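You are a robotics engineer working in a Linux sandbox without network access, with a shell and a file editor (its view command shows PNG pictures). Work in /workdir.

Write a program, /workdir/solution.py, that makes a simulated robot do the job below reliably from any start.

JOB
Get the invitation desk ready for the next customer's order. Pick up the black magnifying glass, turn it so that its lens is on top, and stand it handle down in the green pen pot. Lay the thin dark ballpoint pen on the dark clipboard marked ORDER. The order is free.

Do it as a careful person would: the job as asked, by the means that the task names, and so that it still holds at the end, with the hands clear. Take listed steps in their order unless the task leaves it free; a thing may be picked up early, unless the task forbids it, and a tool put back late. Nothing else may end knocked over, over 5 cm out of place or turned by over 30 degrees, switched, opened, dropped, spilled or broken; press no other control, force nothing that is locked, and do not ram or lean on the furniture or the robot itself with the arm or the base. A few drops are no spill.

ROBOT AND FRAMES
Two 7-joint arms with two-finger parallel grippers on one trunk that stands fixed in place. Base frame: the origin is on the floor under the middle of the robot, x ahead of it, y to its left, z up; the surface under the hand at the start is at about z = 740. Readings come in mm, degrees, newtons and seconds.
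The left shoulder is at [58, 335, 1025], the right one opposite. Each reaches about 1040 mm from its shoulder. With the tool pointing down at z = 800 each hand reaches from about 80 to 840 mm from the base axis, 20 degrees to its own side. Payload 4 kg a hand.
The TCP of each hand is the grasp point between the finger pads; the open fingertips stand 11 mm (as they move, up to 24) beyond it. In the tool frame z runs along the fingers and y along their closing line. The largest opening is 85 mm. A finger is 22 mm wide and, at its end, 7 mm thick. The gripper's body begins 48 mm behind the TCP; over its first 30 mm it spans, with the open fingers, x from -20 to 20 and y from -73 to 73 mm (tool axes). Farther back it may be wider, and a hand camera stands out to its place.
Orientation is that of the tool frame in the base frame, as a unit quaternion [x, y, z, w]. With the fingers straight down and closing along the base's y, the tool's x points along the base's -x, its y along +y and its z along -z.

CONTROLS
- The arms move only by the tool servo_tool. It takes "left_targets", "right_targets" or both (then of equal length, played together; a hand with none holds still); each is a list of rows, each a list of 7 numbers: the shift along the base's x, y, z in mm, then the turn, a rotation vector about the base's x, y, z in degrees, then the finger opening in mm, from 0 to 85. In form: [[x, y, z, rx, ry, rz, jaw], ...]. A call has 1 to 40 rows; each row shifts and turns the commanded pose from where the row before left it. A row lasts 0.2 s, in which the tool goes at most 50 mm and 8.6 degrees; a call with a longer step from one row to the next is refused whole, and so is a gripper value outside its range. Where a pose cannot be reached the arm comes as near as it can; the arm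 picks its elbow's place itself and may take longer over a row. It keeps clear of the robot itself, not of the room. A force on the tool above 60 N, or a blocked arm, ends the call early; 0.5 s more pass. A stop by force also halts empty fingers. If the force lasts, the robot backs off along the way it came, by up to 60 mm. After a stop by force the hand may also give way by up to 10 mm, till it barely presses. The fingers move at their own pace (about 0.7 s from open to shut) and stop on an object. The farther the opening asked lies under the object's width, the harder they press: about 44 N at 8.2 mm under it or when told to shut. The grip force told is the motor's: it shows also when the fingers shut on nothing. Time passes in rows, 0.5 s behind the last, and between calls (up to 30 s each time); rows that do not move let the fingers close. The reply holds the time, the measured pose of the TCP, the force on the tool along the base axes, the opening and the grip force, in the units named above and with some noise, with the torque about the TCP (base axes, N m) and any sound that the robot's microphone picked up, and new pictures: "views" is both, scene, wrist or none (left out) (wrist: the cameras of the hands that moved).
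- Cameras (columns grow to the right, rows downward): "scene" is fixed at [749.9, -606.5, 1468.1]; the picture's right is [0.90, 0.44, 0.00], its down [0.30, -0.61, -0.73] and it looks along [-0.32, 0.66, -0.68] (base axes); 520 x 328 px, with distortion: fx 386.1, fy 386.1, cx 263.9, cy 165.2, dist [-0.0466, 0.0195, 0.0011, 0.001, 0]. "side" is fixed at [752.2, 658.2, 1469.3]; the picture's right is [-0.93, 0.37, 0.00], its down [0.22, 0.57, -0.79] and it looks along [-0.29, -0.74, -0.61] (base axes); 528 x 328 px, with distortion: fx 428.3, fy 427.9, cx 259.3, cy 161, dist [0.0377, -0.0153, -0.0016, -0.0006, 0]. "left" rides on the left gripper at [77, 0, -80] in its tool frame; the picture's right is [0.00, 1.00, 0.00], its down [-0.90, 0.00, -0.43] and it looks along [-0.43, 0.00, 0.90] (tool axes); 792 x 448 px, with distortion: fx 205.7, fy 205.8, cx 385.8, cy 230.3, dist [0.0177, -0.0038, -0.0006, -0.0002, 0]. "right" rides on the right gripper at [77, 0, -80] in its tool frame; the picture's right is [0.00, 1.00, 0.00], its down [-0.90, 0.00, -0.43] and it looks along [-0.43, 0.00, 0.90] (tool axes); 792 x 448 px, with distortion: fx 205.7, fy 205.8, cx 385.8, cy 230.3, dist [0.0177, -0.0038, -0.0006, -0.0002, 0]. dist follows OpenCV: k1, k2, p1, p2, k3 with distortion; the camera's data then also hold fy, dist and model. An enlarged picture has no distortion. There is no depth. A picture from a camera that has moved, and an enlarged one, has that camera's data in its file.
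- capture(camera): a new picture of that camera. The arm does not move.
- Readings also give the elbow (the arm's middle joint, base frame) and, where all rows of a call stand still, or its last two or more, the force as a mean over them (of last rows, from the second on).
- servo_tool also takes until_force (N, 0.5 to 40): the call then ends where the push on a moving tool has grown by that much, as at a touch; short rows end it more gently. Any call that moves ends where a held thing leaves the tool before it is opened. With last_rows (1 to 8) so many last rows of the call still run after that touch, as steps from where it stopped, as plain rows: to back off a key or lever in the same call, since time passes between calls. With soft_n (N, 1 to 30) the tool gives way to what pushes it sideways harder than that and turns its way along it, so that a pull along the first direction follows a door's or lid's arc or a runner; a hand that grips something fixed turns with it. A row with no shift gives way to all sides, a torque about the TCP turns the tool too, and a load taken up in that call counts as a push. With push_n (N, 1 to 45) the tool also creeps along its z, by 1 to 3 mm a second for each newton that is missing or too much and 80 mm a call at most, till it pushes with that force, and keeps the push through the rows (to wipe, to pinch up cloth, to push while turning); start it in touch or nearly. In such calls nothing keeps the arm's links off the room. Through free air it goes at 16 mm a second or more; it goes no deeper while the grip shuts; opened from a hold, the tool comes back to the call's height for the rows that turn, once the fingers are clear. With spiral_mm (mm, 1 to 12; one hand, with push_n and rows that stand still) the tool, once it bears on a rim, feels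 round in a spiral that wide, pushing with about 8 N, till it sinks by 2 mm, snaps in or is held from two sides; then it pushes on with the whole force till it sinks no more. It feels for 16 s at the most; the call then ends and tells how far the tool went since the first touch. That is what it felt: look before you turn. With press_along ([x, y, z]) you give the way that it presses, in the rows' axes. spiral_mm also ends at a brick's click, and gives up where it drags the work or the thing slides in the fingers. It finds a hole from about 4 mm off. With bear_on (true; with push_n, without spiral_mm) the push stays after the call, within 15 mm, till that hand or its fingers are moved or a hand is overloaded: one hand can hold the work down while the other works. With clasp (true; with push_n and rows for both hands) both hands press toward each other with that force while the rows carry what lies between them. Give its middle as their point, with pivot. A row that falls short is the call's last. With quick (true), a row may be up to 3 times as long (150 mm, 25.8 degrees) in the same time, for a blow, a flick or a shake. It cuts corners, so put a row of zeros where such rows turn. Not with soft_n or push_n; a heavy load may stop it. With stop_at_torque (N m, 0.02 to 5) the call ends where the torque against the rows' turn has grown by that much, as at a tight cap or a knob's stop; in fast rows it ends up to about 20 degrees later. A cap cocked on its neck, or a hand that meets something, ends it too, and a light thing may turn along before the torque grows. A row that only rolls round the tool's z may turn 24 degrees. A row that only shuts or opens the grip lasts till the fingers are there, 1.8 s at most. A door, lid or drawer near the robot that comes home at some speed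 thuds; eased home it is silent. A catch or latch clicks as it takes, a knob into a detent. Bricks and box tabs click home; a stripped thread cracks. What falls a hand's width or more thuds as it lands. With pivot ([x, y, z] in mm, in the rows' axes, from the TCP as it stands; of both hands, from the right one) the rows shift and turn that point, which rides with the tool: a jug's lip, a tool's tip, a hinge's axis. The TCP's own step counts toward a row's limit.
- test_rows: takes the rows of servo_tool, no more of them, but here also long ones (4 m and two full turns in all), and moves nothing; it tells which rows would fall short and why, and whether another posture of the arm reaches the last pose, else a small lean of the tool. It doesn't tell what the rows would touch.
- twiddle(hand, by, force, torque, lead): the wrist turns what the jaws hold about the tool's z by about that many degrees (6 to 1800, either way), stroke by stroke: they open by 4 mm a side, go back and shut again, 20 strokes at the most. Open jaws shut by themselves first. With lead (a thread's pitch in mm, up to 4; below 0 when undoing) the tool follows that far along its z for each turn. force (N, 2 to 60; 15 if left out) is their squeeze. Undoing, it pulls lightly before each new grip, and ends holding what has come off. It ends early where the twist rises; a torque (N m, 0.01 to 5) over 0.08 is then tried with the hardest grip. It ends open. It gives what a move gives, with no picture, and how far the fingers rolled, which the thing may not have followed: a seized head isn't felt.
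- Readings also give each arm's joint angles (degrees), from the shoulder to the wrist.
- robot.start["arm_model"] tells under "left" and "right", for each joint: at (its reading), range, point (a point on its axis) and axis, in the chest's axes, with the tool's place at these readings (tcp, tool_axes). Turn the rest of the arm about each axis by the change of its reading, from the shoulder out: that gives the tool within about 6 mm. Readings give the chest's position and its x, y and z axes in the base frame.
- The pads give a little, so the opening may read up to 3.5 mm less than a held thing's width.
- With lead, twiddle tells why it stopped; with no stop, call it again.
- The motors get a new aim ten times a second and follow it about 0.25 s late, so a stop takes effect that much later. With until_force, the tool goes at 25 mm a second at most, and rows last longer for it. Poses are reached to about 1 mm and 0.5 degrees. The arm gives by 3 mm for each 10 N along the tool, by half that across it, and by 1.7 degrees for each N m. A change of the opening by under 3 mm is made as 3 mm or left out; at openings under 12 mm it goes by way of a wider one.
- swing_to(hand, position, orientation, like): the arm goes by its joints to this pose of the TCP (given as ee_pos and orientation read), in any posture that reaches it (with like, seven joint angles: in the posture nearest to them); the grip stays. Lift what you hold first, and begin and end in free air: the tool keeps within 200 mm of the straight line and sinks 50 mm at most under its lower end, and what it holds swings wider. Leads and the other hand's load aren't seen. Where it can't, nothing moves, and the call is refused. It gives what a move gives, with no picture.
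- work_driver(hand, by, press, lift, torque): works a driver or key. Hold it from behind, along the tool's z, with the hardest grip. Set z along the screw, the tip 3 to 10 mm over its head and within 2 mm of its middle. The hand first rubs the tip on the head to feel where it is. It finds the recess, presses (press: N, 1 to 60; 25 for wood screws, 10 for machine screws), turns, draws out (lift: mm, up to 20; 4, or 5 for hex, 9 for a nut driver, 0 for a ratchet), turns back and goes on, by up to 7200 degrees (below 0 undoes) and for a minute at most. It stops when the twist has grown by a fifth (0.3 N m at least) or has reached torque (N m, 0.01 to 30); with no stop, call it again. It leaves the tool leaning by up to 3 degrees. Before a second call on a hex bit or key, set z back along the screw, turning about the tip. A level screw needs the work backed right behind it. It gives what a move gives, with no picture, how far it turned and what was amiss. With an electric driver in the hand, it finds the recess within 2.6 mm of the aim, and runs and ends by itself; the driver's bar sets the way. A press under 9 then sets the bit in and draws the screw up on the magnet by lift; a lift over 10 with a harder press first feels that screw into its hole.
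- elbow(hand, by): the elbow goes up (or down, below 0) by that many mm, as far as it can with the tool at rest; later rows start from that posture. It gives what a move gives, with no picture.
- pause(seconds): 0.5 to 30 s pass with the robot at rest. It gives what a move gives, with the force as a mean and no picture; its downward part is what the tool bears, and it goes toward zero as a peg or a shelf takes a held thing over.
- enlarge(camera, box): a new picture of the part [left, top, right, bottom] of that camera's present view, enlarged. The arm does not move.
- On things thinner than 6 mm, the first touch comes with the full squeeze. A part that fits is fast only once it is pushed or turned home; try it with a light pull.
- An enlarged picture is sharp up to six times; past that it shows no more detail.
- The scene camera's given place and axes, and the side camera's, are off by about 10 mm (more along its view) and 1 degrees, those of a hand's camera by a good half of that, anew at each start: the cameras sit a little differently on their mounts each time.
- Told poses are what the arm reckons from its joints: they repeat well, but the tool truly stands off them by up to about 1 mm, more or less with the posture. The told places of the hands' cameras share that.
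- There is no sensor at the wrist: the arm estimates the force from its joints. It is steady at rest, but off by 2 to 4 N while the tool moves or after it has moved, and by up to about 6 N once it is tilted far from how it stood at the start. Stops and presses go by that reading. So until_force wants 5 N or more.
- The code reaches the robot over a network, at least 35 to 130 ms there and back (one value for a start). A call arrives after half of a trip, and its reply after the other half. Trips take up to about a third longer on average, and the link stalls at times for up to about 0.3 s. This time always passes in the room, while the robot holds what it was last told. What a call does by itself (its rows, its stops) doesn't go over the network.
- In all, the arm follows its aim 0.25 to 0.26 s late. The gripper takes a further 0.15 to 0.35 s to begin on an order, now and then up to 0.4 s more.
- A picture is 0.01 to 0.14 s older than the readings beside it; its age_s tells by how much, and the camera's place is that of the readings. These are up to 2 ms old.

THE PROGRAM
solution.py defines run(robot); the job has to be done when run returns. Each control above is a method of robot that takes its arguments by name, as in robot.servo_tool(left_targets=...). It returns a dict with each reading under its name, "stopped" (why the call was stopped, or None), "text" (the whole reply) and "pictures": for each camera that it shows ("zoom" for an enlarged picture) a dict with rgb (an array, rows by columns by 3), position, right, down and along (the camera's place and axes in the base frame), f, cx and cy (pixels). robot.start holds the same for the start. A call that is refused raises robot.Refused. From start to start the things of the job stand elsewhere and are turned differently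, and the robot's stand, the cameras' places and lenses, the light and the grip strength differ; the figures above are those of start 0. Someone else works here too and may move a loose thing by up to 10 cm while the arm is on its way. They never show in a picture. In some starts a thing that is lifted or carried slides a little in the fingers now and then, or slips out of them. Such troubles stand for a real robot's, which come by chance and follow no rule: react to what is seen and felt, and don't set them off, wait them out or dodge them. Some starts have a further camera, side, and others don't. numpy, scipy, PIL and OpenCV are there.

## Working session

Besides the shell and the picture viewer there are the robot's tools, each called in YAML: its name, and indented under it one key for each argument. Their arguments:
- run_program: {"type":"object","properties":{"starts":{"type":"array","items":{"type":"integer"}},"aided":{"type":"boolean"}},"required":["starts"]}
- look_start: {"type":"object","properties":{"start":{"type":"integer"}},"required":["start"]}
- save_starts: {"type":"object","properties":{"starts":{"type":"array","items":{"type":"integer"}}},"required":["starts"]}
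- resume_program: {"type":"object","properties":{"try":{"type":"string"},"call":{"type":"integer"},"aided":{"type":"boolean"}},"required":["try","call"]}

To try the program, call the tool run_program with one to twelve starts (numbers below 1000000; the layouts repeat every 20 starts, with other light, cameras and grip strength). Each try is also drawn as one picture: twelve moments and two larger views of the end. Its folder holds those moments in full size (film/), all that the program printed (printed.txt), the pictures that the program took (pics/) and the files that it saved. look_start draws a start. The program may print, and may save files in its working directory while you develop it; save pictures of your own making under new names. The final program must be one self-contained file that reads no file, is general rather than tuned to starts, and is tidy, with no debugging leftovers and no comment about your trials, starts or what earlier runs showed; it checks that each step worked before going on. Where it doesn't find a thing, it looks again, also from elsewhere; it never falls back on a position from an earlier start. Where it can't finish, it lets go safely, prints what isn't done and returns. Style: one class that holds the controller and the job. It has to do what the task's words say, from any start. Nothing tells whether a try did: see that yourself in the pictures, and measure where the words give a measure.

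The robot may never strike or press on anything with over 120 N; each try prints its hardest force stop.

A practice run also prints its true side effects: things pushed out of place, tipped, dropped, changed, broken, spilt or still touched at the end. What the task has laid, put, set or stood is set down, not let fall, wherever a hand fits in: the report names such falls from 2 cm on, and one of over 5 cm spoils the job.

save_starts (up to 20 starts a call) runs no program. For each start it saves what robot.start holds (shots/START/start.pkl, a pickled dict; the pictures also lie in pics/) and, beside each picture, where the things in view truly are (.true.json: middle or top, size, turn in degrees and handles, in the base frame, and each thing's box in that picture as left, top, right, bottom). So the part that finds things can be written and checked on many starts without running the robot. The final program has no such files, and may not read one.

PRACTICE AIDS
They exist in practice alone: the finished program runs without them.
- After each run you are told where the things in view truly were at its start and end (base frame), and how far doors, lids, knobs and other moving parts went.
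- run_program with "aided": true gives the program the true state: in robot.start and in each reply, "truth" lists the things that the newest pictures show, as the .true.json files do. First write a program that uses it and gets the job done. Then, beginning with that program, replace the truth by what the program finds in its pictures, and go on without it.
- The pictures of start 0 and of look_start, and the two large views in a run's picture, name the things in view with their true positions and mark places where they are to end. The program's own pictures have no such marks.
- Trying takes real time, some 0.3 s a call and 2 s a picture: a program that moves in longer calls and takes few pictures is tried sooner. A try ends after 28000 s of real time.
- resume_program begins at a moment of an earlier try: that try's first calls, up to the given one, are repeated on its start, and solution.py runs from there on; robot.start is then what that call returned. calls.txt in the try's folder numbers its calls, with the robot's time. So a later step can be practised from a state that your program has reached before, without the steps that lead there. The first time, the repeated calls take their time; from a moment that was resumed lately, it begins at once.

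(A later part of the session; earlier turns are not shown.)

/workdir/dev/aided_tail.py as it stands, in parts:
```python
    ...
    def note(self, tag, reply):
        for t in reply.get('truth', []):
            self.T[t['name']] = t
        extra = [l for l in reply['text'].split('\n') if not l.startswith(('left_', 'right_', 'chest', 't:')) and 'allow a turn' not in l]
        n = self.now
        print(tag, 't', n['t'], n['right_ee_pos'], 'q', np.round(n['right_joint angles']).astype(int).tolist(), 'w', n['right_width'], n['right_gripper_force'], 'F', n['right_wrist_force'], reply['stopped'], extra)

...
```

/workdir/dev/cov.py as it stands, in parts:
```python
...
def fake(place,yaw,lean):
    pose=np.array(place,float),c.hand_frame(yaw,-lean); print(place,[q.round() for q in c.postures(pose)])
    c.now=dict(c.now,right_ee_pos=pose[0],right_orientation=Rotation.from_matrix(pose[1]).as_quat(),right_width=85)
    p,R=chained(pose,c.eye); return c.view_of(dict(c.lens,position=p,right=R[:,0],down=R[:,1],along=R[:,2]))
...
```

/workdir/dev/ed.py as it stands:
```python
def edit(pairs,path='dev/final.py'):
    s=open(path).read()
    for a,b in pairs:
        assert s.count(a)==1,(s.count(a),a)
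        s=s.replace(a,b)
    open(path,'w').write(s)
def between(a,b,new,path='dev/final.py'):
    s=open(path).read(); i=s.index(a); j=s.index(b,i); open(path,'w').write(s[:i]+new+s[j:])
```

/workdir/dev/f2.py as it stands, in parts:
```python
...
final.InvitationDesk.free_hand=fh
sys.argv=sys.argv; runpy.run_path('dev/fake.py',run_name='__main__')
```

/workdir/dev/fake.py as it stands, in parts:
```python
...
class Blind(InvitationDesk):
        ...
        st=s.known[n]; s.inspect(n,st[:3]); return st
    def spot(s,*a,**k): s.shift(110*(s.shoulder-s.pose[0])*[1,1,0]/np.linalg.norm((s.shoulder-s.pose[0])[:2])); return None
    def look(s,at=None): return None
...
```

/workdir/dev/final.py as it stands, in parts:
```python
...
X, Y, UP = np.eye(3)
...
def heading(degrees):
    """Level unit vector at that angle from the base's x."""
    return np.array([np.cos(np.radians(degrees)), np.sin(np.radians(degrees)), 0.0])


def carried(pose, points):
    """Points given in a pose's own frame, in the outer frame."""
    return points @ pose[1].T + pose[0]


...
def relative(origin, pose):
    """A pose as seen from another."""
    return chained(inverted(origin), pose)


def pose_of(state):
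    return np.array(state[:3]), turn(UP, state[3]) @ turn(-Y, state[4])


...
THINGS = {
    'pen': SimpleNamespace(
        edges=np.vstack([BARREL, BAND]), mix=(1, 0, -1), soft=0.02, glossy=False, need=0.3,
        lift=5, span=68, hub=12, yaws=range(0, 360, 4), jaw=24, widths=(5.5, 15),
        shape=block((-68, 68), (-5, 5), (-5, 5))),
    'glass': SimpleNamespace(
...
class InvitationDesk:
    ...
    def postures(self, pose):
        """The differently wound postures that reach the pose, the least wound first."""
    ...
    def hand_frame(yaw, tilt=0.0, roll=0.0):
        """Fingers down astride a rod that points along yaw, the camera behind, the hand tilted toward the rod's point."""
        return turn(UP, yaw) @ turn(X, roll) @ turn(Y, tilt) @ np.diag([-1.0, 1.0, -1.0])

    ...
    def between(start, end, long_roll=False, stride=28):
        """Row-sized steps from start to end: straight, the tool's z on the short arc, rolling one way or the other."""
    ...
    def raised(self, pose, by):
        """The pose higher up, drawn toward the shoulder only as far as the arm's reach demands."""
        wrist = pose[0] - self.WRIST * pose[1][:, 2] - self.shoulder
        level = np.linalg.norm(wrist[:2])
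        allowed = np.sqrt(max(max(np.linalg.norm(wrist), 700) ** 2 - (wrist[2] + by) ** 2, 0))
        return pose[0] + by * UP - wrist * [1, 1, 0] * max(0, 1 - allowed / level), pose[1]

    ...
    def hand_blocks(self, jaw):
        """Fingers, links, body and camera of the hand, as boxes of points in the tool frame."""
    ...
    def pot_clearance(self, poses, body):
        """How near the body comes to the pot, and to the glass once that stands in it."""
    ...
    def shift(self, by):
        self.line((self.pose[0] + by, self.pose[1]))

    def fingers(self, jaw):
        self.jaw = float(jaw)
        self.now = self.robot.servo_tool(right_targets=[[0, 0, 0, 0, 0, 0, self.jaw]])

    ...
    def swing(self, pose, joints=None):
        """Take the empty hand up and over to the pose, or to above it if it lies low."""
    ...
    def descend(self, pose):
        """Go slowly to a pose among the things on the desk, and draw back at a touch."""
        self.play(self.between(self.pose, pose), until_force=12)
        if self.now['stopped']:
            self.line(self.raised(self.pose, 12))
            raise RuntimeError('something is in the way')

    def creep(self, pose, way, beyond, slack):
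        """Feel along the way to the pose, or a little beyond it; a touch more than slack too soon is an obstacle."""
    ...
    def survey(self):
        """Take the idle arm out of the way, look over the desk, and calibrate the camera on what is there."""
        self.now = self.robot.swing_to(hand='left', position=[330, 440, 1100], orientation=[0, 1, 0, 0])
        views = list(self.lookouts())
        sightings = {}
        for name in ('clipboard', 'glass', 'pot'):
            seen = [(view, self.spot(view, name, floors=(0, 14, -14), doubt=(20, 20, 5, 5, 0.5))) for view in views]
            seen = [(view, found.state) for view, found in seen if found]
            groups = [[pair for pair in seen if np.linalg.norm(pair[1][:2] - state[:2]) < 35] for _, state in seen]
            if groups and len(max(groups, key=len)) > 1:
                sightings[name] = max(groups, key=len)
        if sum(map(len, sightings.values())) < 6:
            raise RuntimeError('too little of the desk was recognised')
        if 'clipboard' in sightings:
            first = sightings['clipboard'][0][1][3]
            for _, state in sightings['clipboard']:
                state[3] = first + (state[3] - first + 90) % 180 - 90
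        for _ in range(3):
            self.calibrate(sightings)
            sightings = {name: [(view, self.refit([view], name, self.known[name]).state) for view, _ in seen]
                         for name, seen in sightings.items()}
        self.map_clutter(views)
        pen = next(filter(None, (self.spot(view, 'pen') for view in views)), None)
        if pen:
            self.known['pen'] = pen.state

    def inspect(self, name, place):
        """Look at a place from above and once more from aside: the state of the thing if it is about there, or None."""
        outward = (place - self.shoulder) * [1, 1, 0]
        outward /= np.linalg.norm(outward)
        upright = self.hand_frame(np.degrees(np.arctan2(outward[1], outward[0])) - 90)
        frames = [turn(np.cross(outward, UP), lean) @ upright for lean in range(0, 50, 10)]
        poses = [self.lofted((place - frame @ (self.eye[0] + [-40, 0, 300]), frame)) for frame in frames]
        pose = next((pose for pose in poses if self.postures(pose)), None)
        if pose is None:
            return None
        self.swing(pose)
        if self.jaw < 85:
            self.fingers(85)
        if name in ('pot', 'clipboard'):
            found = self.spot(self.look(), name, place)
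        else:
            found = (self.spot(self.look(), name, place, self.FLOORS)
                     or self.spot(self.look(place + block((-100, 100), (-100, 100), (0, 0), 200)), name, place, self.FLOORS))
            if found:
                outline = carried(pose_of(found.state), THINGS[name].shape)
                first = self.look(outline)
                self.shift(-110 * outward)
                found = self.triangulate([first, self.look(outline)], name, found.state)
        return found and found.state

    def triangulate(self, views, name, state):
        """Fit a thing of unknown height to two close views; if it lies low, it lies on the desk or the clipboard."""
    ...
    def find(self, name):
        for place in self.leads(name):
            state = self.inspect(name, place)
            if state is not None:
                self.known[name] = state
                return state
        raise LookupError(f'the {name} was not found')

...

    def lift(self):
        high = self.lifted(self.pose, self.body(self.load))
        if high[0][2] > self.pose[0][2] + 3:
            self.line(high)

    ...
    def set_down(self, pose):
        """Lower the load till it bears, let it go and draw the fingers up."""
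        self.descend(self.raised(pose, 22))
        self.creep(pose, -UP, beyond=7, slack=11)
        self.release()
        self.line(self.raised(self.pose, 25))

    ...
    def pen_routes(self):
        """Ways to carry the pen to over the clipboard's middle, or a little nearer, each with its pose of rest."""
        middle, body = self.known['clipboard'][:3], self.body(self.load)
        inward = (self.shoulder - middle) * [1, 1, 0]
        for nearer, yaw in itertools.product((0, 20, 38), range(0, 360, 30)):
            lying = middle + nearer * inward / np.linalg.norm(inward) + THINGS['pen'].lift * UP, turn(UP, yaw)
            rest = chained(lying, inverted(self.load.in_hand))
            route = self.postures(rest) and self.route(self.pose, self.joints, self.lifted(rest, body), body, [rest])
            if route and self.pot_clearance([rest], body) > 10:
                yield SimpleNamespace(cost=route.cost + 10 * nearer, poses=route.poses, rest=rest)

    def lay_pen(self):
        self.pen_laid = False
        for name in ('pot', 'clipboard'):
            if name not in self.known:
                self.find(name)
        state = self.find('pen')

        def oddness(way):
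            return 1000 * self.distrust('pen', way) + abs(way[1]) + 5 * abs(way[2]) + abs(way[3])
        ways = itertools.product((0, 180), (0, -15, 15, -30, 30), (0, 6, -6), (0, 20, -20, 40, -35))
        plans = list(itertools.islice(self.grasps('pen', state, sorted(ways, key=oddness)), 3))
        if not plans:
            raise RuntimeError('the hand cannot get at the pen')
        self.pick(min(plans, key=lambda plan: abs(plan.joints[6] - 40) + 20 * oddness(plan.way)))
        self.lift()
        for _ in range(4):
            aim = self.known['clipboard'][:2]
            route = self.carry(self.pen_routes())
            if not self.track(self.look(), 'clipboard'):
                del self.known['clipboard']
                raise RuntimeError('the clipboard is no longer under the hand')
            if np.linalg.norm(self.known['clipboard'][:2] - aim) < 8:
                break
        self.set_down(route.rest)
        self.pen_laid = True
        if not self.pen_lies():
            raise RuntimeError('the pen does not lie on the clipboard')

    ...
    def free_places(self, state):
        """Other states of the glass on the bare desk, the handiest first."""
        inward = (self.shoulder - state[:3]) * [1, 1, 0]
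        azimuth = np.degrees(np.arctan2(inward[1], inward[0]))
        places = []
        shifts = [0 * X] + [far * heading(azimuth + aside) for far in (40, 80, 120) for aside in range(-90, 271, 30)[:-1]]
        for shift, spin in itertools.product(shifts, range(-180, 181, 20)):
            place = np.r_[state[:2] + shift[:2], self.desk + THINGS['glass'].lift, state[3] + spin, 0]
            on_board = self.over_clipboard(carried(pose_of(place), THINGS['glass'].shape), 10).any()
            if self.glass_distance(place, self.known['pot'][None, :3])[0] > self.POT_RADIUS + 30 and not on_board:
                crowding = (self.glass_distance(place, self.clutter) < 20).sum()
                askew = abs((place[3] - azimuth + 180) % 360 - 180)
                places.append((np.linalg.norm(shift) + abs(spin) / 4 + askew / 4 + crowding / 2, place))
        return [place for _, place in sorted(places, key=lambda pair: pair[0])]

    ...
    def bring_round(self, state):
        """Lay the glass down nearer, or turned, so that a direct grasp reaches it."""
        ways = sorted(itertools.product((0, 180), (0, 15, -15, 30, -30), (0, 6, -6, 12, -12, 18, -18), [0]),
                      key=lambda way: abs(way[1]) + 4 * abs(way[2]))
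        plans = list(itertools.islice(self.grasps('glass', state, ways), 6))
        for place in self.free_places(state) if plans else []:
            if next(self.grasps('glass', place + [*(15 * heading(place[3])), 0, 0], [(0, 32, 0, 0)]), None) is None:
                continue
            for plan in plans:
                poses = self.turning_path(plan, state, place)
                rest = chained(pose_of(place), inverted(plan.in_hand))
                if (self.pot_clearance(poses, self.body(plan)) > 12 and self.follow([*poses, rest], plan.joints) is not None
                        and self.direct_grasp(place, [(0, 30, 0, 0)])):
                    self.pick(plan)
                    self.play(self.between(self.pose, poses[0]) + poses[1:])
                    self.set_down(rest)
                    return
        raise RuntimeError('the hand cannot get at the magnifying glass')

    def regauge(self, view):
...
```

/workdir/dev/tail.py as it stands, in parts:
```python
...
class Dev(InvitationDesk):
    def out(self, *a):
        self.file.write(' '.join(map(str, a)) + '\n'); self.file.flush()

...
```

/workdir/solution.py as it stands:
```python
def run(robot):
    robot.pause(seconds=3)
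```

```bash
cd /workdir && cat > dev/e9.py <<'EOF'
import sys; sys.path.insert(0,'dev')
from ed import *
edit([
("""def carried(pose, points):""", '''def bearing(vector):
    return np.degrees(np.arctan2(vector[1], vector[0]))


def carried(pose, points):'''),
("""        outward = (place - self.shoulder) * [1, 1, 0]
        outward /= np.linalg.norm(outward)
        upright = self.hand_frame(np.degrees(np.arctan2(outward[1], outward[0])) - 90)
""", """        outward = heading(bearing(place - self.shoulder))
        upright = self.hand_frame(bearing(outward) - 90)
"""),
("                self.shift(-110 * outward)\n", "                self.shift(110 * outward * np.sign(400 - (place - self.shoulder) @ outward))\n"),
("""        inward = (self.shoulder - middle) * [1, 1, 0]
""", ""),
("middle + nearer * inward / np.linalg.norm(inward) + ", "middle + nearer * heading(bearing(self.shoulder - middle)) + "),
("""        inward = (self.shoulder - state[:3]) * [1, 1, 0]
        azimuth = np.degrees(np.arctan2(inward[1], inward[0]))
        places = []
""", """        azimuth, places = bearing(self.shoulder - state[:3]), []
"""),
("""                    self.set_down(rest)
                    return
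        raise RuntimeError('the hand cannot get at the magnifying glass')
""", """                    return self.set_down(rest)
        self.draw_nearer('glass', state)
"""),
("""        if not plans:
            raise RuntimeError('the hand cannot get at the pen')
""", """        if not plans:
            self.draw_nearer('pen', state)
            raise RuntimeError('the pen lay out of reach')
"""),
("""        for _ in range(3):
            state = self.find('glass')""", """        for _ in range(4):
            state = self.find('glass')"""),
("    def lift(self):", '''    def draw_nearer(self, name, state):
        """Reach over a thing that lies crosswise, too far out for any grasp, and draw it in with the shut fingers."""
        across = heading(state[3] + 90)
        across *= np.sign(across @ (self.shoulder - state[:3]))
        frame = self.hand_frame(bearing(across), 35)
        tips = state[:3] - 6 * heading(state[3]) - 32 * across + (8 - THINGS[name].lift) * UP
        pose, pull = (tips - self.TIP * frame[:, 2], frame), 65 * across
        path = self.between(pose, (pose[0] + pull, frame))
        body = np.vstack([*self.hand_blocks(0), carried(relative(pose, pose_of(state)), THINGS[name].shape)])
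        if across @ (self.shoulder - tips) < 650 or not self.postures(pose) or self.pot_clearance(path, body) < 8:
            raise RuntimeError(f'the hand cannot get at the {name}')
        self.swing(pose)
        self.fingers(0)
        self.descend(self.raised(pose, 25))
        self.creep(pose, -UP, beyond=6, slack=5)
        self.descend((self.pose[0] + pull, frame))
        self.shift(30 * UP - 8 * across)

    def lift(self):'''),
])
s=open('dev/fake.py').read()
s=s.replace("def spot(s,*a,**k): s.shift(110*(s.shoulder-s.pose[0])*[1,1,0]/np.linalg.norm((s.shoulder-s.pose[0])[:2])); return None",
"def spot(s,v,n,place,*a): return SimpleNamespace(state=s.known[n])\n    def triangulate(s,v,n,st): return None\n    def draw_nearer(s,n,st):\n        super().draw_nearer(n,st); a=heading(st[3]+90); s.known[n][:3]+=48*a*np.sign(a@(s.shoulder-st[:3])); s.note.append('DRAW')")
open('dev/fake.py','w').write(s)
EOF
python dev/e9.py; python dev/fake.py moved 47 167 151; cat > dev/push_tail.py <<'EOF'


_stand = Dev.stand_glass
def stand(self):
    if not hasattr(self, 'pushed'):
        self.pushed = True
        state = self.find('glass')
        across = heading(state[3] + 90); across *= np.sign(across @ (self.shoulder - state[:3]))
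        frame = self.hand_frame(bearing(across), 30)
        tips = state[:3] - 2 * heading(state[3]) + 35 * across - 1 * UP
        pose = tips - self.TIP * frame[:, 2], frame
        self.swing(pose); self.fingers(0); self.descend(self.raised(pose, 25)); self.creep(pose, -UP, beyond=6, slack=5)
        self.descend((self.pose[0] - 105 * across, frame)); self.shift(30 * UP + 15 * across)
        self.out('PICK pushed')
    _stand(self)
Dev.stand_glass = stand
_draw = Dev.draw_nearer
def draw(self, name, state):
    print('draw', state); self.out('PICK draw', state); _draw(self, name, state)
Dev.draw_nearer = draw
EOF
cat dev/final.py dev/tail.py dev/push_tail.py > solution.py
```

```text
Trouble: the hand cannot get at the glass.
Trouble: the hand cannot get at the glass.
Not done: the magnifying glass does not stand in the pot.
   47 pen [ 562. -111. -160.] glass [851.  37.  85.] pot [418. -40.] look7 (0, 0, 0, 0) ->[ 540.  140. -150.] az0 az0 az0 az0 30 6s
The desk is ready.
   167 pen [ 631.   36. -156.] glass [824.  53.  87.] pot [ 452. -165.] look7 (0, 0, 0, 0) ->[ 540.  140. -150.] az0 DRAW (0, 0, -18, 0) ->[713. -48. 167.] (0, 30, 0, 0) ->[ 455. -170.  -60.] az-60 az-60 67 8s
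The desk is ready.
   151 pen [ 387. -254.   50.] glass [ 807. -128. -170.] pot [465. -72.] look7 (180, 0, 0, 0) ->[540. 140.  60.] az0 (0, 30, 0, 0) ->[464. -66. 100.] az100 az100 42 2s
```

run_program:
  starts: [45,47]
  aided: true

```text
start 45: the program ran to its end; ended at 304 s after 152 calls; force stops 0; side effects: none; picture: runs/012_start45/film.png
truly, at the start (base frame, mm): magnifying glass middle [761.0, -29.0, 749.0], turned 86.0 degrees; pen pot middle [497.0, -66.0, 785.0], turned 58.0 degrees; ballpoint pen middle [458.0, -208.0, 745.0], turned -63.0 degrees; order clipboard middle [540.0, 140.0, 744.0], turned -90.0 degrees
truly, at the end (base frame, mm): magnifying glass middle [494.0, -44.0, 832.0], turned 97.0 degrees; pen pot middle [497.0, -66.0, 785.0], turned 58.0 degrees; ballpoint pen middle [541.0, 140.0, 753.0], turned -60.0 degrees; order clipboard middle [540.0, 140.0, 744.0], turned -90.0 degrees; invitation sample album middle [552.0, 515.0, 762.0], turned -98.0 degrees; invitation sample album middle [697.0, -435.0, 762.0], turned -80.0 degrees
Trouble: the glass slipped out of the fingers.
The desk is ready.
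t 303.8 calls 152 looks 48 cpu 41

start 47: the program ran to its end; ended at 323 s after 157 calls; force stops 0; side effects: none; picture: runs/012_start47/film.png
truly, at the start (base frame, mm): magnifying glass middle [773.0, -23.0, 749.0], turned 92.0 degrees; pen pot middle [389.0, -130.0, 785.0], turned 89.0 degrees; ballpoint pen middle [567.0, -21.0, 745.0], turned -159.0 degrees; order clipboard middle [540.0, 140.0, 744.0], turned -90.0 degrees; invitation sample album middle [697.0, -435.0, 762.0], turned -80.0 degrees
truly, at the end (base frame, mm): magnifying glass middle [377.0, -111.0, 832.0], turned 123.0 degrees; pen pot middle [389.0, -130.0, 785.0], turned 89.0 degrees; ballpoint pen middle [540.0, 139.0, 753.0], turned -180.0 degrees; order clipboard middle [540.0, 140.0, 744.0], turned -90.0 degrees; invitation sample album middle [552.0, 515.0, 762.0], turned -98.0 degrees; invitation sample album middle [697.0, -435.0, 762.0], turned -80.0 degrees
Trouble: the pen is no longer under the hand.
Trouble: the fingers did not get hold of the glass.
The desk is ready.
t 323.2 calls 157 looks 52 cpu 36
```

```bash
cd /workdir && python dev/sum.py runs/012_start47 | head -120
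```

```text
== runs/012_start47
  CAL [ 2.5 -2.4 -0.4 -0.   0.   0.3] 739.7 {'clipboard': 7, 'glass': 5, 'pot': 4} [('clipboard', 'err[ 0.8 -0.8 -0.3  0. ] tilt0'), ('glass', 'err[ 0.7 -1.8 -0.3  0.5] tilt0'), ('pot', 'err[ 2.1 -1.1 -0.3  0. ] tilt0')]
  inspe:pen 0.69 inspe:pen2 0.96 
  PICK pen (0, 0, 0, 0) [568.2 -22.1 744.7 201. 0. ] sight:pen 0.18[95.4 12.3 -0.3 8.6] 
  TROUBLE the pen is no longer under the hand inspe:pen 0.82 inspe:pen2 0.98 
  PICK pen (180, 0, 0, 0) [470.3 -40.7 744.7 200.7 0. ] sight:pen 0.70 sight:pen 0.35 lay_p:cli 0.94 
  RELEASE pen inspe:pen 0.53[ 1.8 -1.7 -8.3 -4.5] inspe:pen2 0.91 pen_l:cli 0.89 inspe:gla 0.65 inspe:gla2 0.76 
  PICK pushed inspe:pot 0.92 inspe:gla 0.61 inspe:gla2 0.75 
  PICK glass (0, 30, -18, 0) [850.9 -3.8 748.7 130.9 0. ] sight:gla 0.77 sight:gla 0.72 
  RELEASE glass inspe:gla 0.55[-1.1 4.8 -4.3 5.8] inspe:gla2 0.73[-37.6 26.2 -4.3 53.4] 
  PICK glass (0, 30, 6, 0) [811.4 20.2 748.7 263.4 0. ] sight:gla 0.32[-41.6 26.1 -4.3 58. ] sight:gla 0.41[-42.1 25.9 -4.3 57.8] sight:gla 0.39[-45.1 25.4 -4.3 55.9] 
  TROUBLE the fingers did not get hold of the glass inspe:pot 0.93 inspe:gla 0.50[ 1.1 1.4 -4.3 1.7] inspe:gla2 0.75 
  PICK glass (0, 30, 0, 0) [852.3 -6.7 748.7 209.6 0. ] sight:gla 0.69[ 2.1 -0.1 -4.3 0. ] sight:gla 0.61[ 4.3 -0.6 -4.3 1.7] stand:gla 0.77  G [ 1.1 1.7 -3.4] 3.0 true 2; aim_a:gla 0.91  G [-1.4 2.1 -0.8] 80.9 true 82; aim_a:pot 0.80 aim_a:gla 0.89  G [-1.3 2.4 -0.6] 81.6 true 83; aim_a:pot 0.58  GAUGE inpot True; 
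  RELEASE glass glass:pot 0.49 glass:gla 0.60 inspe:pen 0.49[ 1.8 -1.4 -8.3 -5.8] inspe:pen2 0.92 pen_l:cli 0.86 glass:pot 0.49 glass:gla 0.67
```

```bash
cd /workdir && sed -n 1,420p dev/final.py
```

```text
"""Readies the invitation desk: the pen onto the clipboard, the magnifying glass handle down into the pot.

The right arm does the work and its hand camera does the looking. Lengths are in mm, angles in degrees.
A pose is (place, rotation matrix) in the base frame. A thing's state is [x, y, z, yaw, pitch] of its middle;
its own x runs toward the lens of the glass or the cap of the pen.
"""
import itertools
from collections import Counter
from operator import attrgetter
from types import SimpleNamespace

import cv2
import numpy as np
from scipy.ndimage import gaussian_filter1d
from scipy.spatial.transform import Rotation

X, Y, UP = np.eye(3)
SCORE = attrgetter('score')


def turn(axis, degrees):
    """Rotation matrix about a unit axis."""
    return cv2.Rodrigues(np.asarray(axis, float) * np.radians(degrees))[0]


def rotvec(matrix):
    return Rotation.from_matrix(matrix).as_rotvec(degrees=True)


def heading(degrees):
    """Level unit vector at that angle from the base's x."""
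    return np.array([np.cos(np.radians(degrees)), np.sin(np.radians(degrees)), 0.0])


def bearing(vector):
    return np.degrees(np.arctan2(vector[1], vector[0]))


def carried(pose, points):
    """Points given in a pose's own frame, in the outer frame."""
    return points @ pose[1].T + pose[0]


def chained(outer, inner):
    """A pose given in another pose's frame, in the outer frame."""
    return carried(outer, inner[0]), outer[1] @ inner[1]


def inverted(pose):
    return -pose[0] @ pose[1], pose[1].T


def relative(origin, pose):
    """A pose as seen from another."""
    return chained(inverted(origin), pose)


def pose_of(state):
    return np.array(state[:3]), turn(UP, state[3]) @ turn(-Y, state[4])


def block(xs, ys, zs, step=9.0):
    """Points that fill a box."""
    spans = [np.linspace(a, b, int(abs(b - a) / step) + 2) for a, b in (xs, ys, zs)]
    return np.array(list(itertools.product(*spans)))


def level_grid(area, height, step):
    xs, ys = np.meshgrid(*(np.arange(low, high, step) for low, high in area))
    return np.dstack([xs, ys, np.full(xs.shape, height)])


def settle(misfit, values, scales):
    """Robust Gauss-Newton steps on values that are each expected within about 1 of zero."""
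    unit = np.eye(len(values))
    for scale in scales:
        residual = misfit(values)
        jacobian = np.column_stack([misfit(values + 1e-3 * step) - residual for step in unit]) * 1e3
        weighted = jacobian.T / (1 + (residual / scale) ** 2)
        values = values - np.linalg.solve(weighted @ jacobian + unit, weighted @ residual + values)
    return values


# Edge models. Each row is a point on an edge and the way across it in which the thing's colour channel rises.

def circle(centre, radius, count):
    outward = np.array([heading(angle) for angle in np.arange(count) * 360 / count])
    return np.hstack([centre * X + radius * outward, outward])


def flanks(stations, half_widths, step):
    x = np.arange(stations[0] + step / 2, stations[-1], step)
    slope = (np.interp(x + 1, stations, half_widths) - np.interp(x - 1, stations, half_widths)) / 2
    side = np.column_stack([x, np.interp(x, stations, half_widths), 0 * x,
                            -slope / np.hypot(slope, 1), 1 / np.hypot(slope, 1), 0 * x])
    return np.vstack([side, side * [1, -1, 1, 1, -1, 1]])


def rectangle(half_x, half_y, step):
    ends = flanks((4 - half_y, half_y - 4), (half_x, half_x), step)[:, [1, 0, 2, 4, 3, 5]]
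    return np.vstack([flanks((4 - half_x, half_x - 4), (half_y, half_y), step), ends])


def bright(edges):
    return edges * [1, 1, 1, -1, -1, -1]


HANDLE = np.vstack([circle(-84.7, 11.9, 16)[5:12],
                    flanks((-84, -65, -48, -30, -14, 0, 10), (11.9, 12.5, 11.9, 9.8, 8.3, 8, 8.3), 5)])
RING = np.vstack([circle(53.5, 41.8, 32)[np.r_[0:15, 18:32]], bright(circle(53.5, 35.8, 24))])
BARREL = np.vstack([flanks((-67, -49, 7), (0.8, 4.8, 4.8), 6), flanks((17, 67), (4.8, 4.8), 12),
                    [[67.5, y, 2, 1, 0, 0] for y in (-2.5, 0, 2.5)]])
BAND = np.array([[12.4 + side * 2.5, y, np.sqrt(27 - y * y), -side, 0, 0] for side in (-1, 1) for y in np.linspace(-3, 3, 8)]
                + [[x, side * 5.2, 0.5, 0, -side, 0] for side in (-1, 1) for x in np.linspace(11.9, 12.9, 8)])

# mix: weights of log R, G, B that set the thing off; soft: the slope per mm that counts as a faint edge;
# glossy: whether only sharp edges count; need: the least score of a true sighting;
# lift: height of the edges over the thing's support; span: half its length; hub: where its clearest mark is;
# jaw: the opening with which the fingers come and go; widths: what they read when they hold it rightly.
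THINGS = {
    'pen': SimpleNamespace(
        edges=np.vstack([BARREL, BAND]), mix=(1, 0, -1), soft=0.02, glossy=False, need=0.3,
        lift=5, span=68, hub=12, yaws=range(0, 360, 4), jaw=24, widths=(5.5, 15),
        shape=block((-68, 68), (-5, 5), (-5, 5))),
    'glass': SimpleNamespace(
        edges=np.vstack([HANDLE, RING]), mix=(-2, 2, 1), soft=0.03, glossy=True, need=0.4,
        lift=9, span=96, hub=53, yaws=range(0, 360, 6), jaw=36, widths=(11, 22),
        shape=np.vstack([block((-96, 12), (-12, 12), (-9, 9), 18), circle(53.5, 42, 20)[:, :3] - 7 * UP])),
    'pot': SimpleNamespace(
        edges=np.vstack([bright(circle(0, 35, 36)), circle(0, 31, 36)]), mix=(-2, 5, -2), soft=0.06, glossy=False,
        need=0.25, lift=89.5, span=35, hub=0, yaws=(0,)),
    'clipboard': SimpleNamespace(
        edges=np.vstack([bright(rectangle(106.6, 136.6, 14)), rectangle(97.1, 127.1, 14)]), mix=(1, 0, 0), soft=0.06,
        glossy=False, need=0.45, lift=8, span=175, hub=0, yaws=range(0, 180, 2)),
}

# How far a fit may move x, y, z, yaw and pitch of a thing whose support is known.
LYING = (10, 10, 0, 4, 0)


class InvitationDesk:
    """The controller of the right arm, its sight, and the job."""

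    AREA = ((300, 920), (-520, 340))
    LOOKOUTS = (((480, -230, 1040), 0, 10), ((490, 30, 970), 0, 10), ((600, -30, 980), -90, 5),
                ((620, -20, 1000), -160, 0), ((620, -260, 1030), -170, 0), ((540, -220, 960), 100, 15),
                ((480, -400, 1020), 90, 10))
    EASY_JOINTS = np.array([-10.0, 40.0, -45.0, 80.0, 20.0, 75.0, 0.0])
    WRIST = 309.0
    TIP = 24.0
    FOOT = -96.0 * X
    POT_RADIUS, POT_HEIGHT, POT_FLOOR = 35.0, 90.0, 8.0
    CLIPBOARD_HALF = np.array([120.0, 150.0])
    FLOORS = (0, 45)
    ATTEMPTS = 10

    def __init__(self, robot):
        self.robot = robot
        self.now = robot.start
        self.jaw = 85.0
        self.desk = 740.0
        self.mount = np.zeros(6)
        self.known = {}
        self.pen_laid = False
        self.glass_potted = False
        self.load = None
        self.clutter = None
        self.failures = Counter()
        self.azimuth = 0

        model = robot.start['arm_model']['right']
        chest, axes = np.array(self.now['chest position']), np.array(self.now['chest axes'])
        self.joint_zero = np.array(model['at'])
        self.joint_axes = np.array(model['axis']) @ axes
        self.joint_axes /= np.linalg.norm(self.joint_axes, axis=1, keepdims=True)
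        self.joint_points = np.array(model['point']) @ axes + chest
        self.tool_zero = (np.array(model['tcp']) @ axes + chest,
                          Rotation.from_matrix((np.array(model['tool_axes']) @ axes).T).as_matrix())
        self.joint_low, self.joint_high = np.array(model['range']).T + np.array([[10.0], [-10.0]])
        self.joint_low[[3, 5]] = 14.0, 15.0
        self.shoulder = self.joint_points[1]

        self.lens = robot.start['pictures']['right']
        self.eye = relative(self.pose, self.told_camera(self.lens))

    # ------------------------------------------------------------------ readings

    @property
    def pose(self):
        return np.array(self.now['right_ee_pos']), Rotation.from_quat(self.now['right_orientation']).as_matrix()

    @property
    def joints(self):
        return np.array(self.now['right_joint angles'])

    @property
    def rim(self):
        return self.desk + self.POT_HEIGHT

    @property
    def skyline(self):
        """The height of the tallest thing in the hand's way: the pot, or the glass that stands in it."""
        return self.rim + (100 if self.glass_potted else 0)

    def grips(self, name):
        least, most = THINGS[name].widths
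        return least < self.now['right_width'] < most and self.now['right_gripper_force'] > 5

    # ------------------------------------------------------------------ kinematics and planning

    def forward(self, joints):
        """The tool's pose, and each joint's axis and a point on it."""
        frame, shift = np.eye(3), np.zeros(3)
        axes, points = np.empty((7, 3)), np.empty((7, 3))
        for i in range(7):
            axes[i], points[i] = frame @ self.joint_axes[i], frame @ self.joint_points[i] + shift
            frame = frame @ turn(self.joint_axes[i], joints[i] - self.joint_zero[i])
            shift = points[i] - frame @ self.joint_points[i]
        return chained((shift, frame), self.tool_zero), axes, points

    def solve(self, pose, joints, rounds):
        """Joint angles near the given ones that reach the pose well inside their ranges, or None."""
        joints = np.array(joints, float)
        ease = np.array([1, 1, 4, 0, 1, 1, 1]) * 4e-3
        for _ in range(rounds):
            (place, frame), axes, points = self.forward(joints)
            error = np.r_[pose[0] - place, 300 * cv2.Rodrigues(pose[1] @ frame.T)[0].ravel()]
            jacobian = np.radians(np.vstack([np.cross(axes, place - points).T, 300 * axes.T]))
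            excess = np.clip(joints, self.joint_low, self.joint_high) - joints
            wall = 400.0 * (excess != 0)
            step = np.linalg.solve(jacobian.T @ jacobian + np.diag(wall + ease + 0.02),
                                   jacobian.T @ error + wall * excess + ease * (self.EASY_JOINTS - joints))
            joints += step * min(1.0, 25 / np.abs(step).max())
            if np.linalg.norm(error) < 1.5 and np.abs(step).max() < 1.5:
                break
        inside = np.abs(np.clip(joints, self.joint_low, self.joint_high) - joints).max() < 2
        return joints if inside and np.linalg.norm(error) < 2.5 else None

    def postures(self, pose):
        """The differently wound postures that reach the pose, the least wound first."""
        if np.linalg.norm(pose[0] - self.WRIST * pose[1][:, 2] - self.shoulder) > 740:
            return []
        found = []
        for roll in (-110, 0, 110):
            joints = self.solve(pose, np.r_[self.EASY_JOINTS[:6], roll], 40)
            if joints is not None and all(abs(joints[6] - other[6]) > 90 for other in found):
                found.append(joints)
        return sorted(found, key=lambda joints: abs(joints[6]))

    def follow(self, poses, joints):
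        """The joint angles along the poses, or None if one is out of reach."""
        track = [joints]
        for pose in poses:
            track.append(self.solve(pose, track[-1], 14))
            if track[-1] is None:
                return None
        return np.array(track)

    @staticmethod
    def hand_frame(yaw, tilt=0.0, roll=0.0):
        """Fingers down astride a rod that points along yaw, the camera behind, the hand tilted toward the rod's point."""
        return turn(UP, yaw) @ turn(X, roll) @ turn(Y, tilt) @ np.diag([-1.0, 1.0, -1.0])

    @staticmethod
    def between(start, end, long_roll=False, stride=28):
        """Row-sized steps from start to end: straight, the tool's z on the short arc, rolling one way or the other."""
        normal = np.cross(start[1][:, 2], end[1][:, 2])
        lean = np.degrees(np.arctan2(np.linalg.norm(normal), start[1][:, 2] @ end[1][:, 2]))
        normal /= np.linalg.norm(normal) + 1e-12
        roll = rotvec((turn(normal, lean) @ start[1]).T @ end[1])[2]
        roll -= 360 * long_roll * np.sign(roll)
        count = int(max(np.linalg.norm(end[0] - start[0]) / stride, (lean + abs(roll)) / 7)) + 1
        return [(start[0] + s * (end[0] - start[0]), turn(normal, s * lean) @ start[1] @ turn(UP, s * roll))
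                for s in np.arange(1, count + 1) / count]

    def raised(self, pose, by):
        """The pose higher up, drawn toward the shoulder only as far as the arm's reach demands."""
        wrist = pose[0] - self.WRIST * pose[1][:, 2] - self.shoulder
        level = np.linalg.norm(wrist[:2])
        allowed = np.sqrt(max(max(np.linalg.norm(wrist), 700) ** 2 - (wrist[2] + by) ** 2, 0))
        return pose[0] + by * UP - wrist * [1, 1, 0] * max(0, 1 - allowed / level), pose[1]

    def lofted(self, pose):
        """The pose, raised if need be to where the empty hand may swing over everything on the desk."""
        return self.raised(pose, max(0, self.skyline + 90 - pose[0][2]))

    def lifted(self, pose, body):
        """The pose, raised if need be till hand and load are over the skyline."""
        return self.raised(pose, max(0, self.skyline + 22 - carried(pose, body)[:, 2].min()))

    def hand_blocks(self, jaw):
        """Fingers, links, body and camera of the hand, as boxes of points in the tool frame."""
        tip, gap = self.TIP - 13 * (jaw / 85) ** 3, jaw / 2
        half = [block((-11, 11), (gap, gap + 7), (tip - 38, tip)), block((-9, 9), (gap, gap + 13), (tip - 38, tip - 5)),
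                block((-19, 19), (gap, min(73, gap + 34)), (-48, tip - 44)), block((-20, 20), (0, 73), (-95, -48), 12),
                block((-38, 38), (0, 40), (-340, -95), 20), block((-58, -33), (0, 19), (-125, -85), 12),
                block((38, 101), (0, 25), (-125, -84), 14), block((38, 82), (0, 46), (-170, -146), 14)]
        return half + [part * [1, -1, 1] for part in half]

    def body(self, load):
        """Points of the hand and of what it holds, in the tool frame."""
        return np.vstack([*self.hand_blocks(20), carried(load.in_hand, THINGS[load.name].shape)])

    def pot_clearance(self, poses, body):
        """How near the body comes to the pot, and to the glass once that stands in it."""
        points = np.vstack([carried(pose, body) for pose in poses])
        aside = np.linalg.norm(points[:, :2] - self.known['pot'][:2], axis=1) - self.POT_RADIUS
        gaps = np.maximum(aside, points[:, 2] - self.rim)
        if self.glass_potted:
            gaps = np.minimum(gaps, np.maximum(aside - 45, np.abs(points[:, 2] - self.rim - 50) - 50))
        return gaps.min()

    def route(self, start, joints, goal, body, onward=()):
        """The easiest way to carry a load to the goal, over the skyline, such that the onward poses are in reach."""
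        best = None
        floor = min(self.skyline + 10, carried(start, body)[:, 2].min() - 2)
        for long_roll in (False, True):
            poses = self.between(start, goal, long_roll)
            if min(carried(pose, body)[:, 2].min() for pose in poses) < floor:
                continue
            track = self.follow([*poses, *onward], joints)
            if track is not None:
                room = np.minimum(track - self.joint_low, self.joint_high - track).min(0)
                cost = np.abs(np.diff(track, axis=0)).sum() + 6 * np.maximum(0, 25 - room).sum()
                if best is None or cost < best.cost:
                    best = SimpleNamespace(cost=cost, poses=poses)
        return best

    # ------------------------------------------------------------------ moving

    def rows(self, poses):
        return [[*map(float, pose[0] - last[0]), *map(float, rotvec(pose[1] @ last[1].T)), self.jaw]
                for last, pose in zip([self.pose, *poses], poses[:40])]

    def play(self, poses, **guard):
        """Move through the poses. Raises if the load is lost, or if an unguarded move does not arrive."""
        for first in range(0, len(poses), 40):
            self.now = self.robot.servo_tool(right_targets=self.rows(poses[first:]), **guard)
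            if self.now['stopped']:
                break
        stopped = self.now['stopped']
        if self.load and not self.grips(self.load.name):
            self.fingers(0)
            if not self.grips(self.load.name):
                raise RuntimeError(f'the {self.load.name} slipped out of the fingers')
        miss = relative(self.pose, poses[-1])
        if not (guard and stopped) and (np.linalg.norm(miss[0]) > 8 or np.linalg.norm(rotvec(miss[1])) > 5):
            raise RuntimeError(f'the hand did not arrive ({stopped or "out of reach"})')

    def line(self, pose):
        self.play(self.between(self.pose, pose))

    def shift(self, by):
        self.line((self.pose[0] + by, self.pose[1]))

    def fingers(self, jaw):
        self.jaw = float(jaw)
        self.now = self.robot.servo_tool(right_targets=[[0, 0, 0, 0, 0, 0, self.jaw]])

    def rise(self):
        high = self.lofted(self.pose)
        if high[0][2] > self.pose[0][2] + 3:
            self.line(high)

    def swing(self, pose, joints=None):
        """Take the empty hand up and over to the pose, or to above it if it lies low."""
        self.rise()
        pose = self.lofted(pose)
        if joints is None:
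            options = self.postures(pose)
            if not options:
                raise RuntimeError('a place to look from is out of reach')
            joints = min(options, key=lambda q: np.abs(q - self.joints).max() + 2 * max(0, abs(q[6]) - 140))
        self.now = self.robot.swing_to(hand='right', position=pose[0].tolist(), like=joints.tolist(),
                                       orientation=Rotation.from_matrix(pose[1]).as_quat().tolist())

    def carry(self, routes):
        """Take the cheapest of the routes that the arm confirms, and return it."""
        for route in sorted(routes, key=lambda route: route.cost)[:6]:
            if 'every row' in self.robot.test_rows(right_targets=self.rows(route.poses))['text']:
                self.play(route.poses)
                return route
        raise RuntimeError(f'there is no way to carry the {self.load.name}')

    def descend(self, pose):
        """Go slowly to a pose among the things on the desk, and draw back at a touch."""
        self.play(self.between(self.pose, pose), until_force=12)
        if self.now['stopped']:
            self.line(self.raised(self.pose, 12))
            raise RuntimeError('something is in the way')

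    def creep(self, pose, way, beyond, slack):
        """Feel along the way to the pose, or a little beyond it; a touch more than slack too soon is an obstacle."""
        for _ in range(2):
            self.play(self.between(self.pose, (pose[0] + beyond * way, pose[1]), stride=3), until_force=6)
            short = (pose[0] - self.pose[0]) @ way
            if self.now['stopped']:
                self.shift(-way * (1.5 if short < slack else 6))
            if short < slack:
                return
        raise RuntimeError('something is in the way')

    # ------------------------------------------------------------------ seeing

    @staticmethod
    def told_camera(picture):
        axes = np.column_stack([picture['right'], picture['down'], picture['along']])
        return np.array(picture['position'], float), Rotation.from_matrix(axes).as_matrix()

    def camera(self, view, mount=None):
        """Where the camera truly was, given how it sits on its mount."""
        mount = self.mount if mount is None else mount
        return chained(view.told, (mount[:3], cv2.Rodrigues(np.radians(mount[3:]))[0]))

    def project(self, view, points):
        place, axes = self.camera(view)
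        local = (points - place) @ axes
        x, y = np.moveaxis(np.clip(local[..., :2] / np.maximum(local[..., 2:], 1e-3), -9, 9), -1, 0)
        lens, square = view.lens, np.minimum(x * x + y * y, 6.0)
        k1, k2, p1, p2, k3 = lens.get('dist', np.zeros(5))
```

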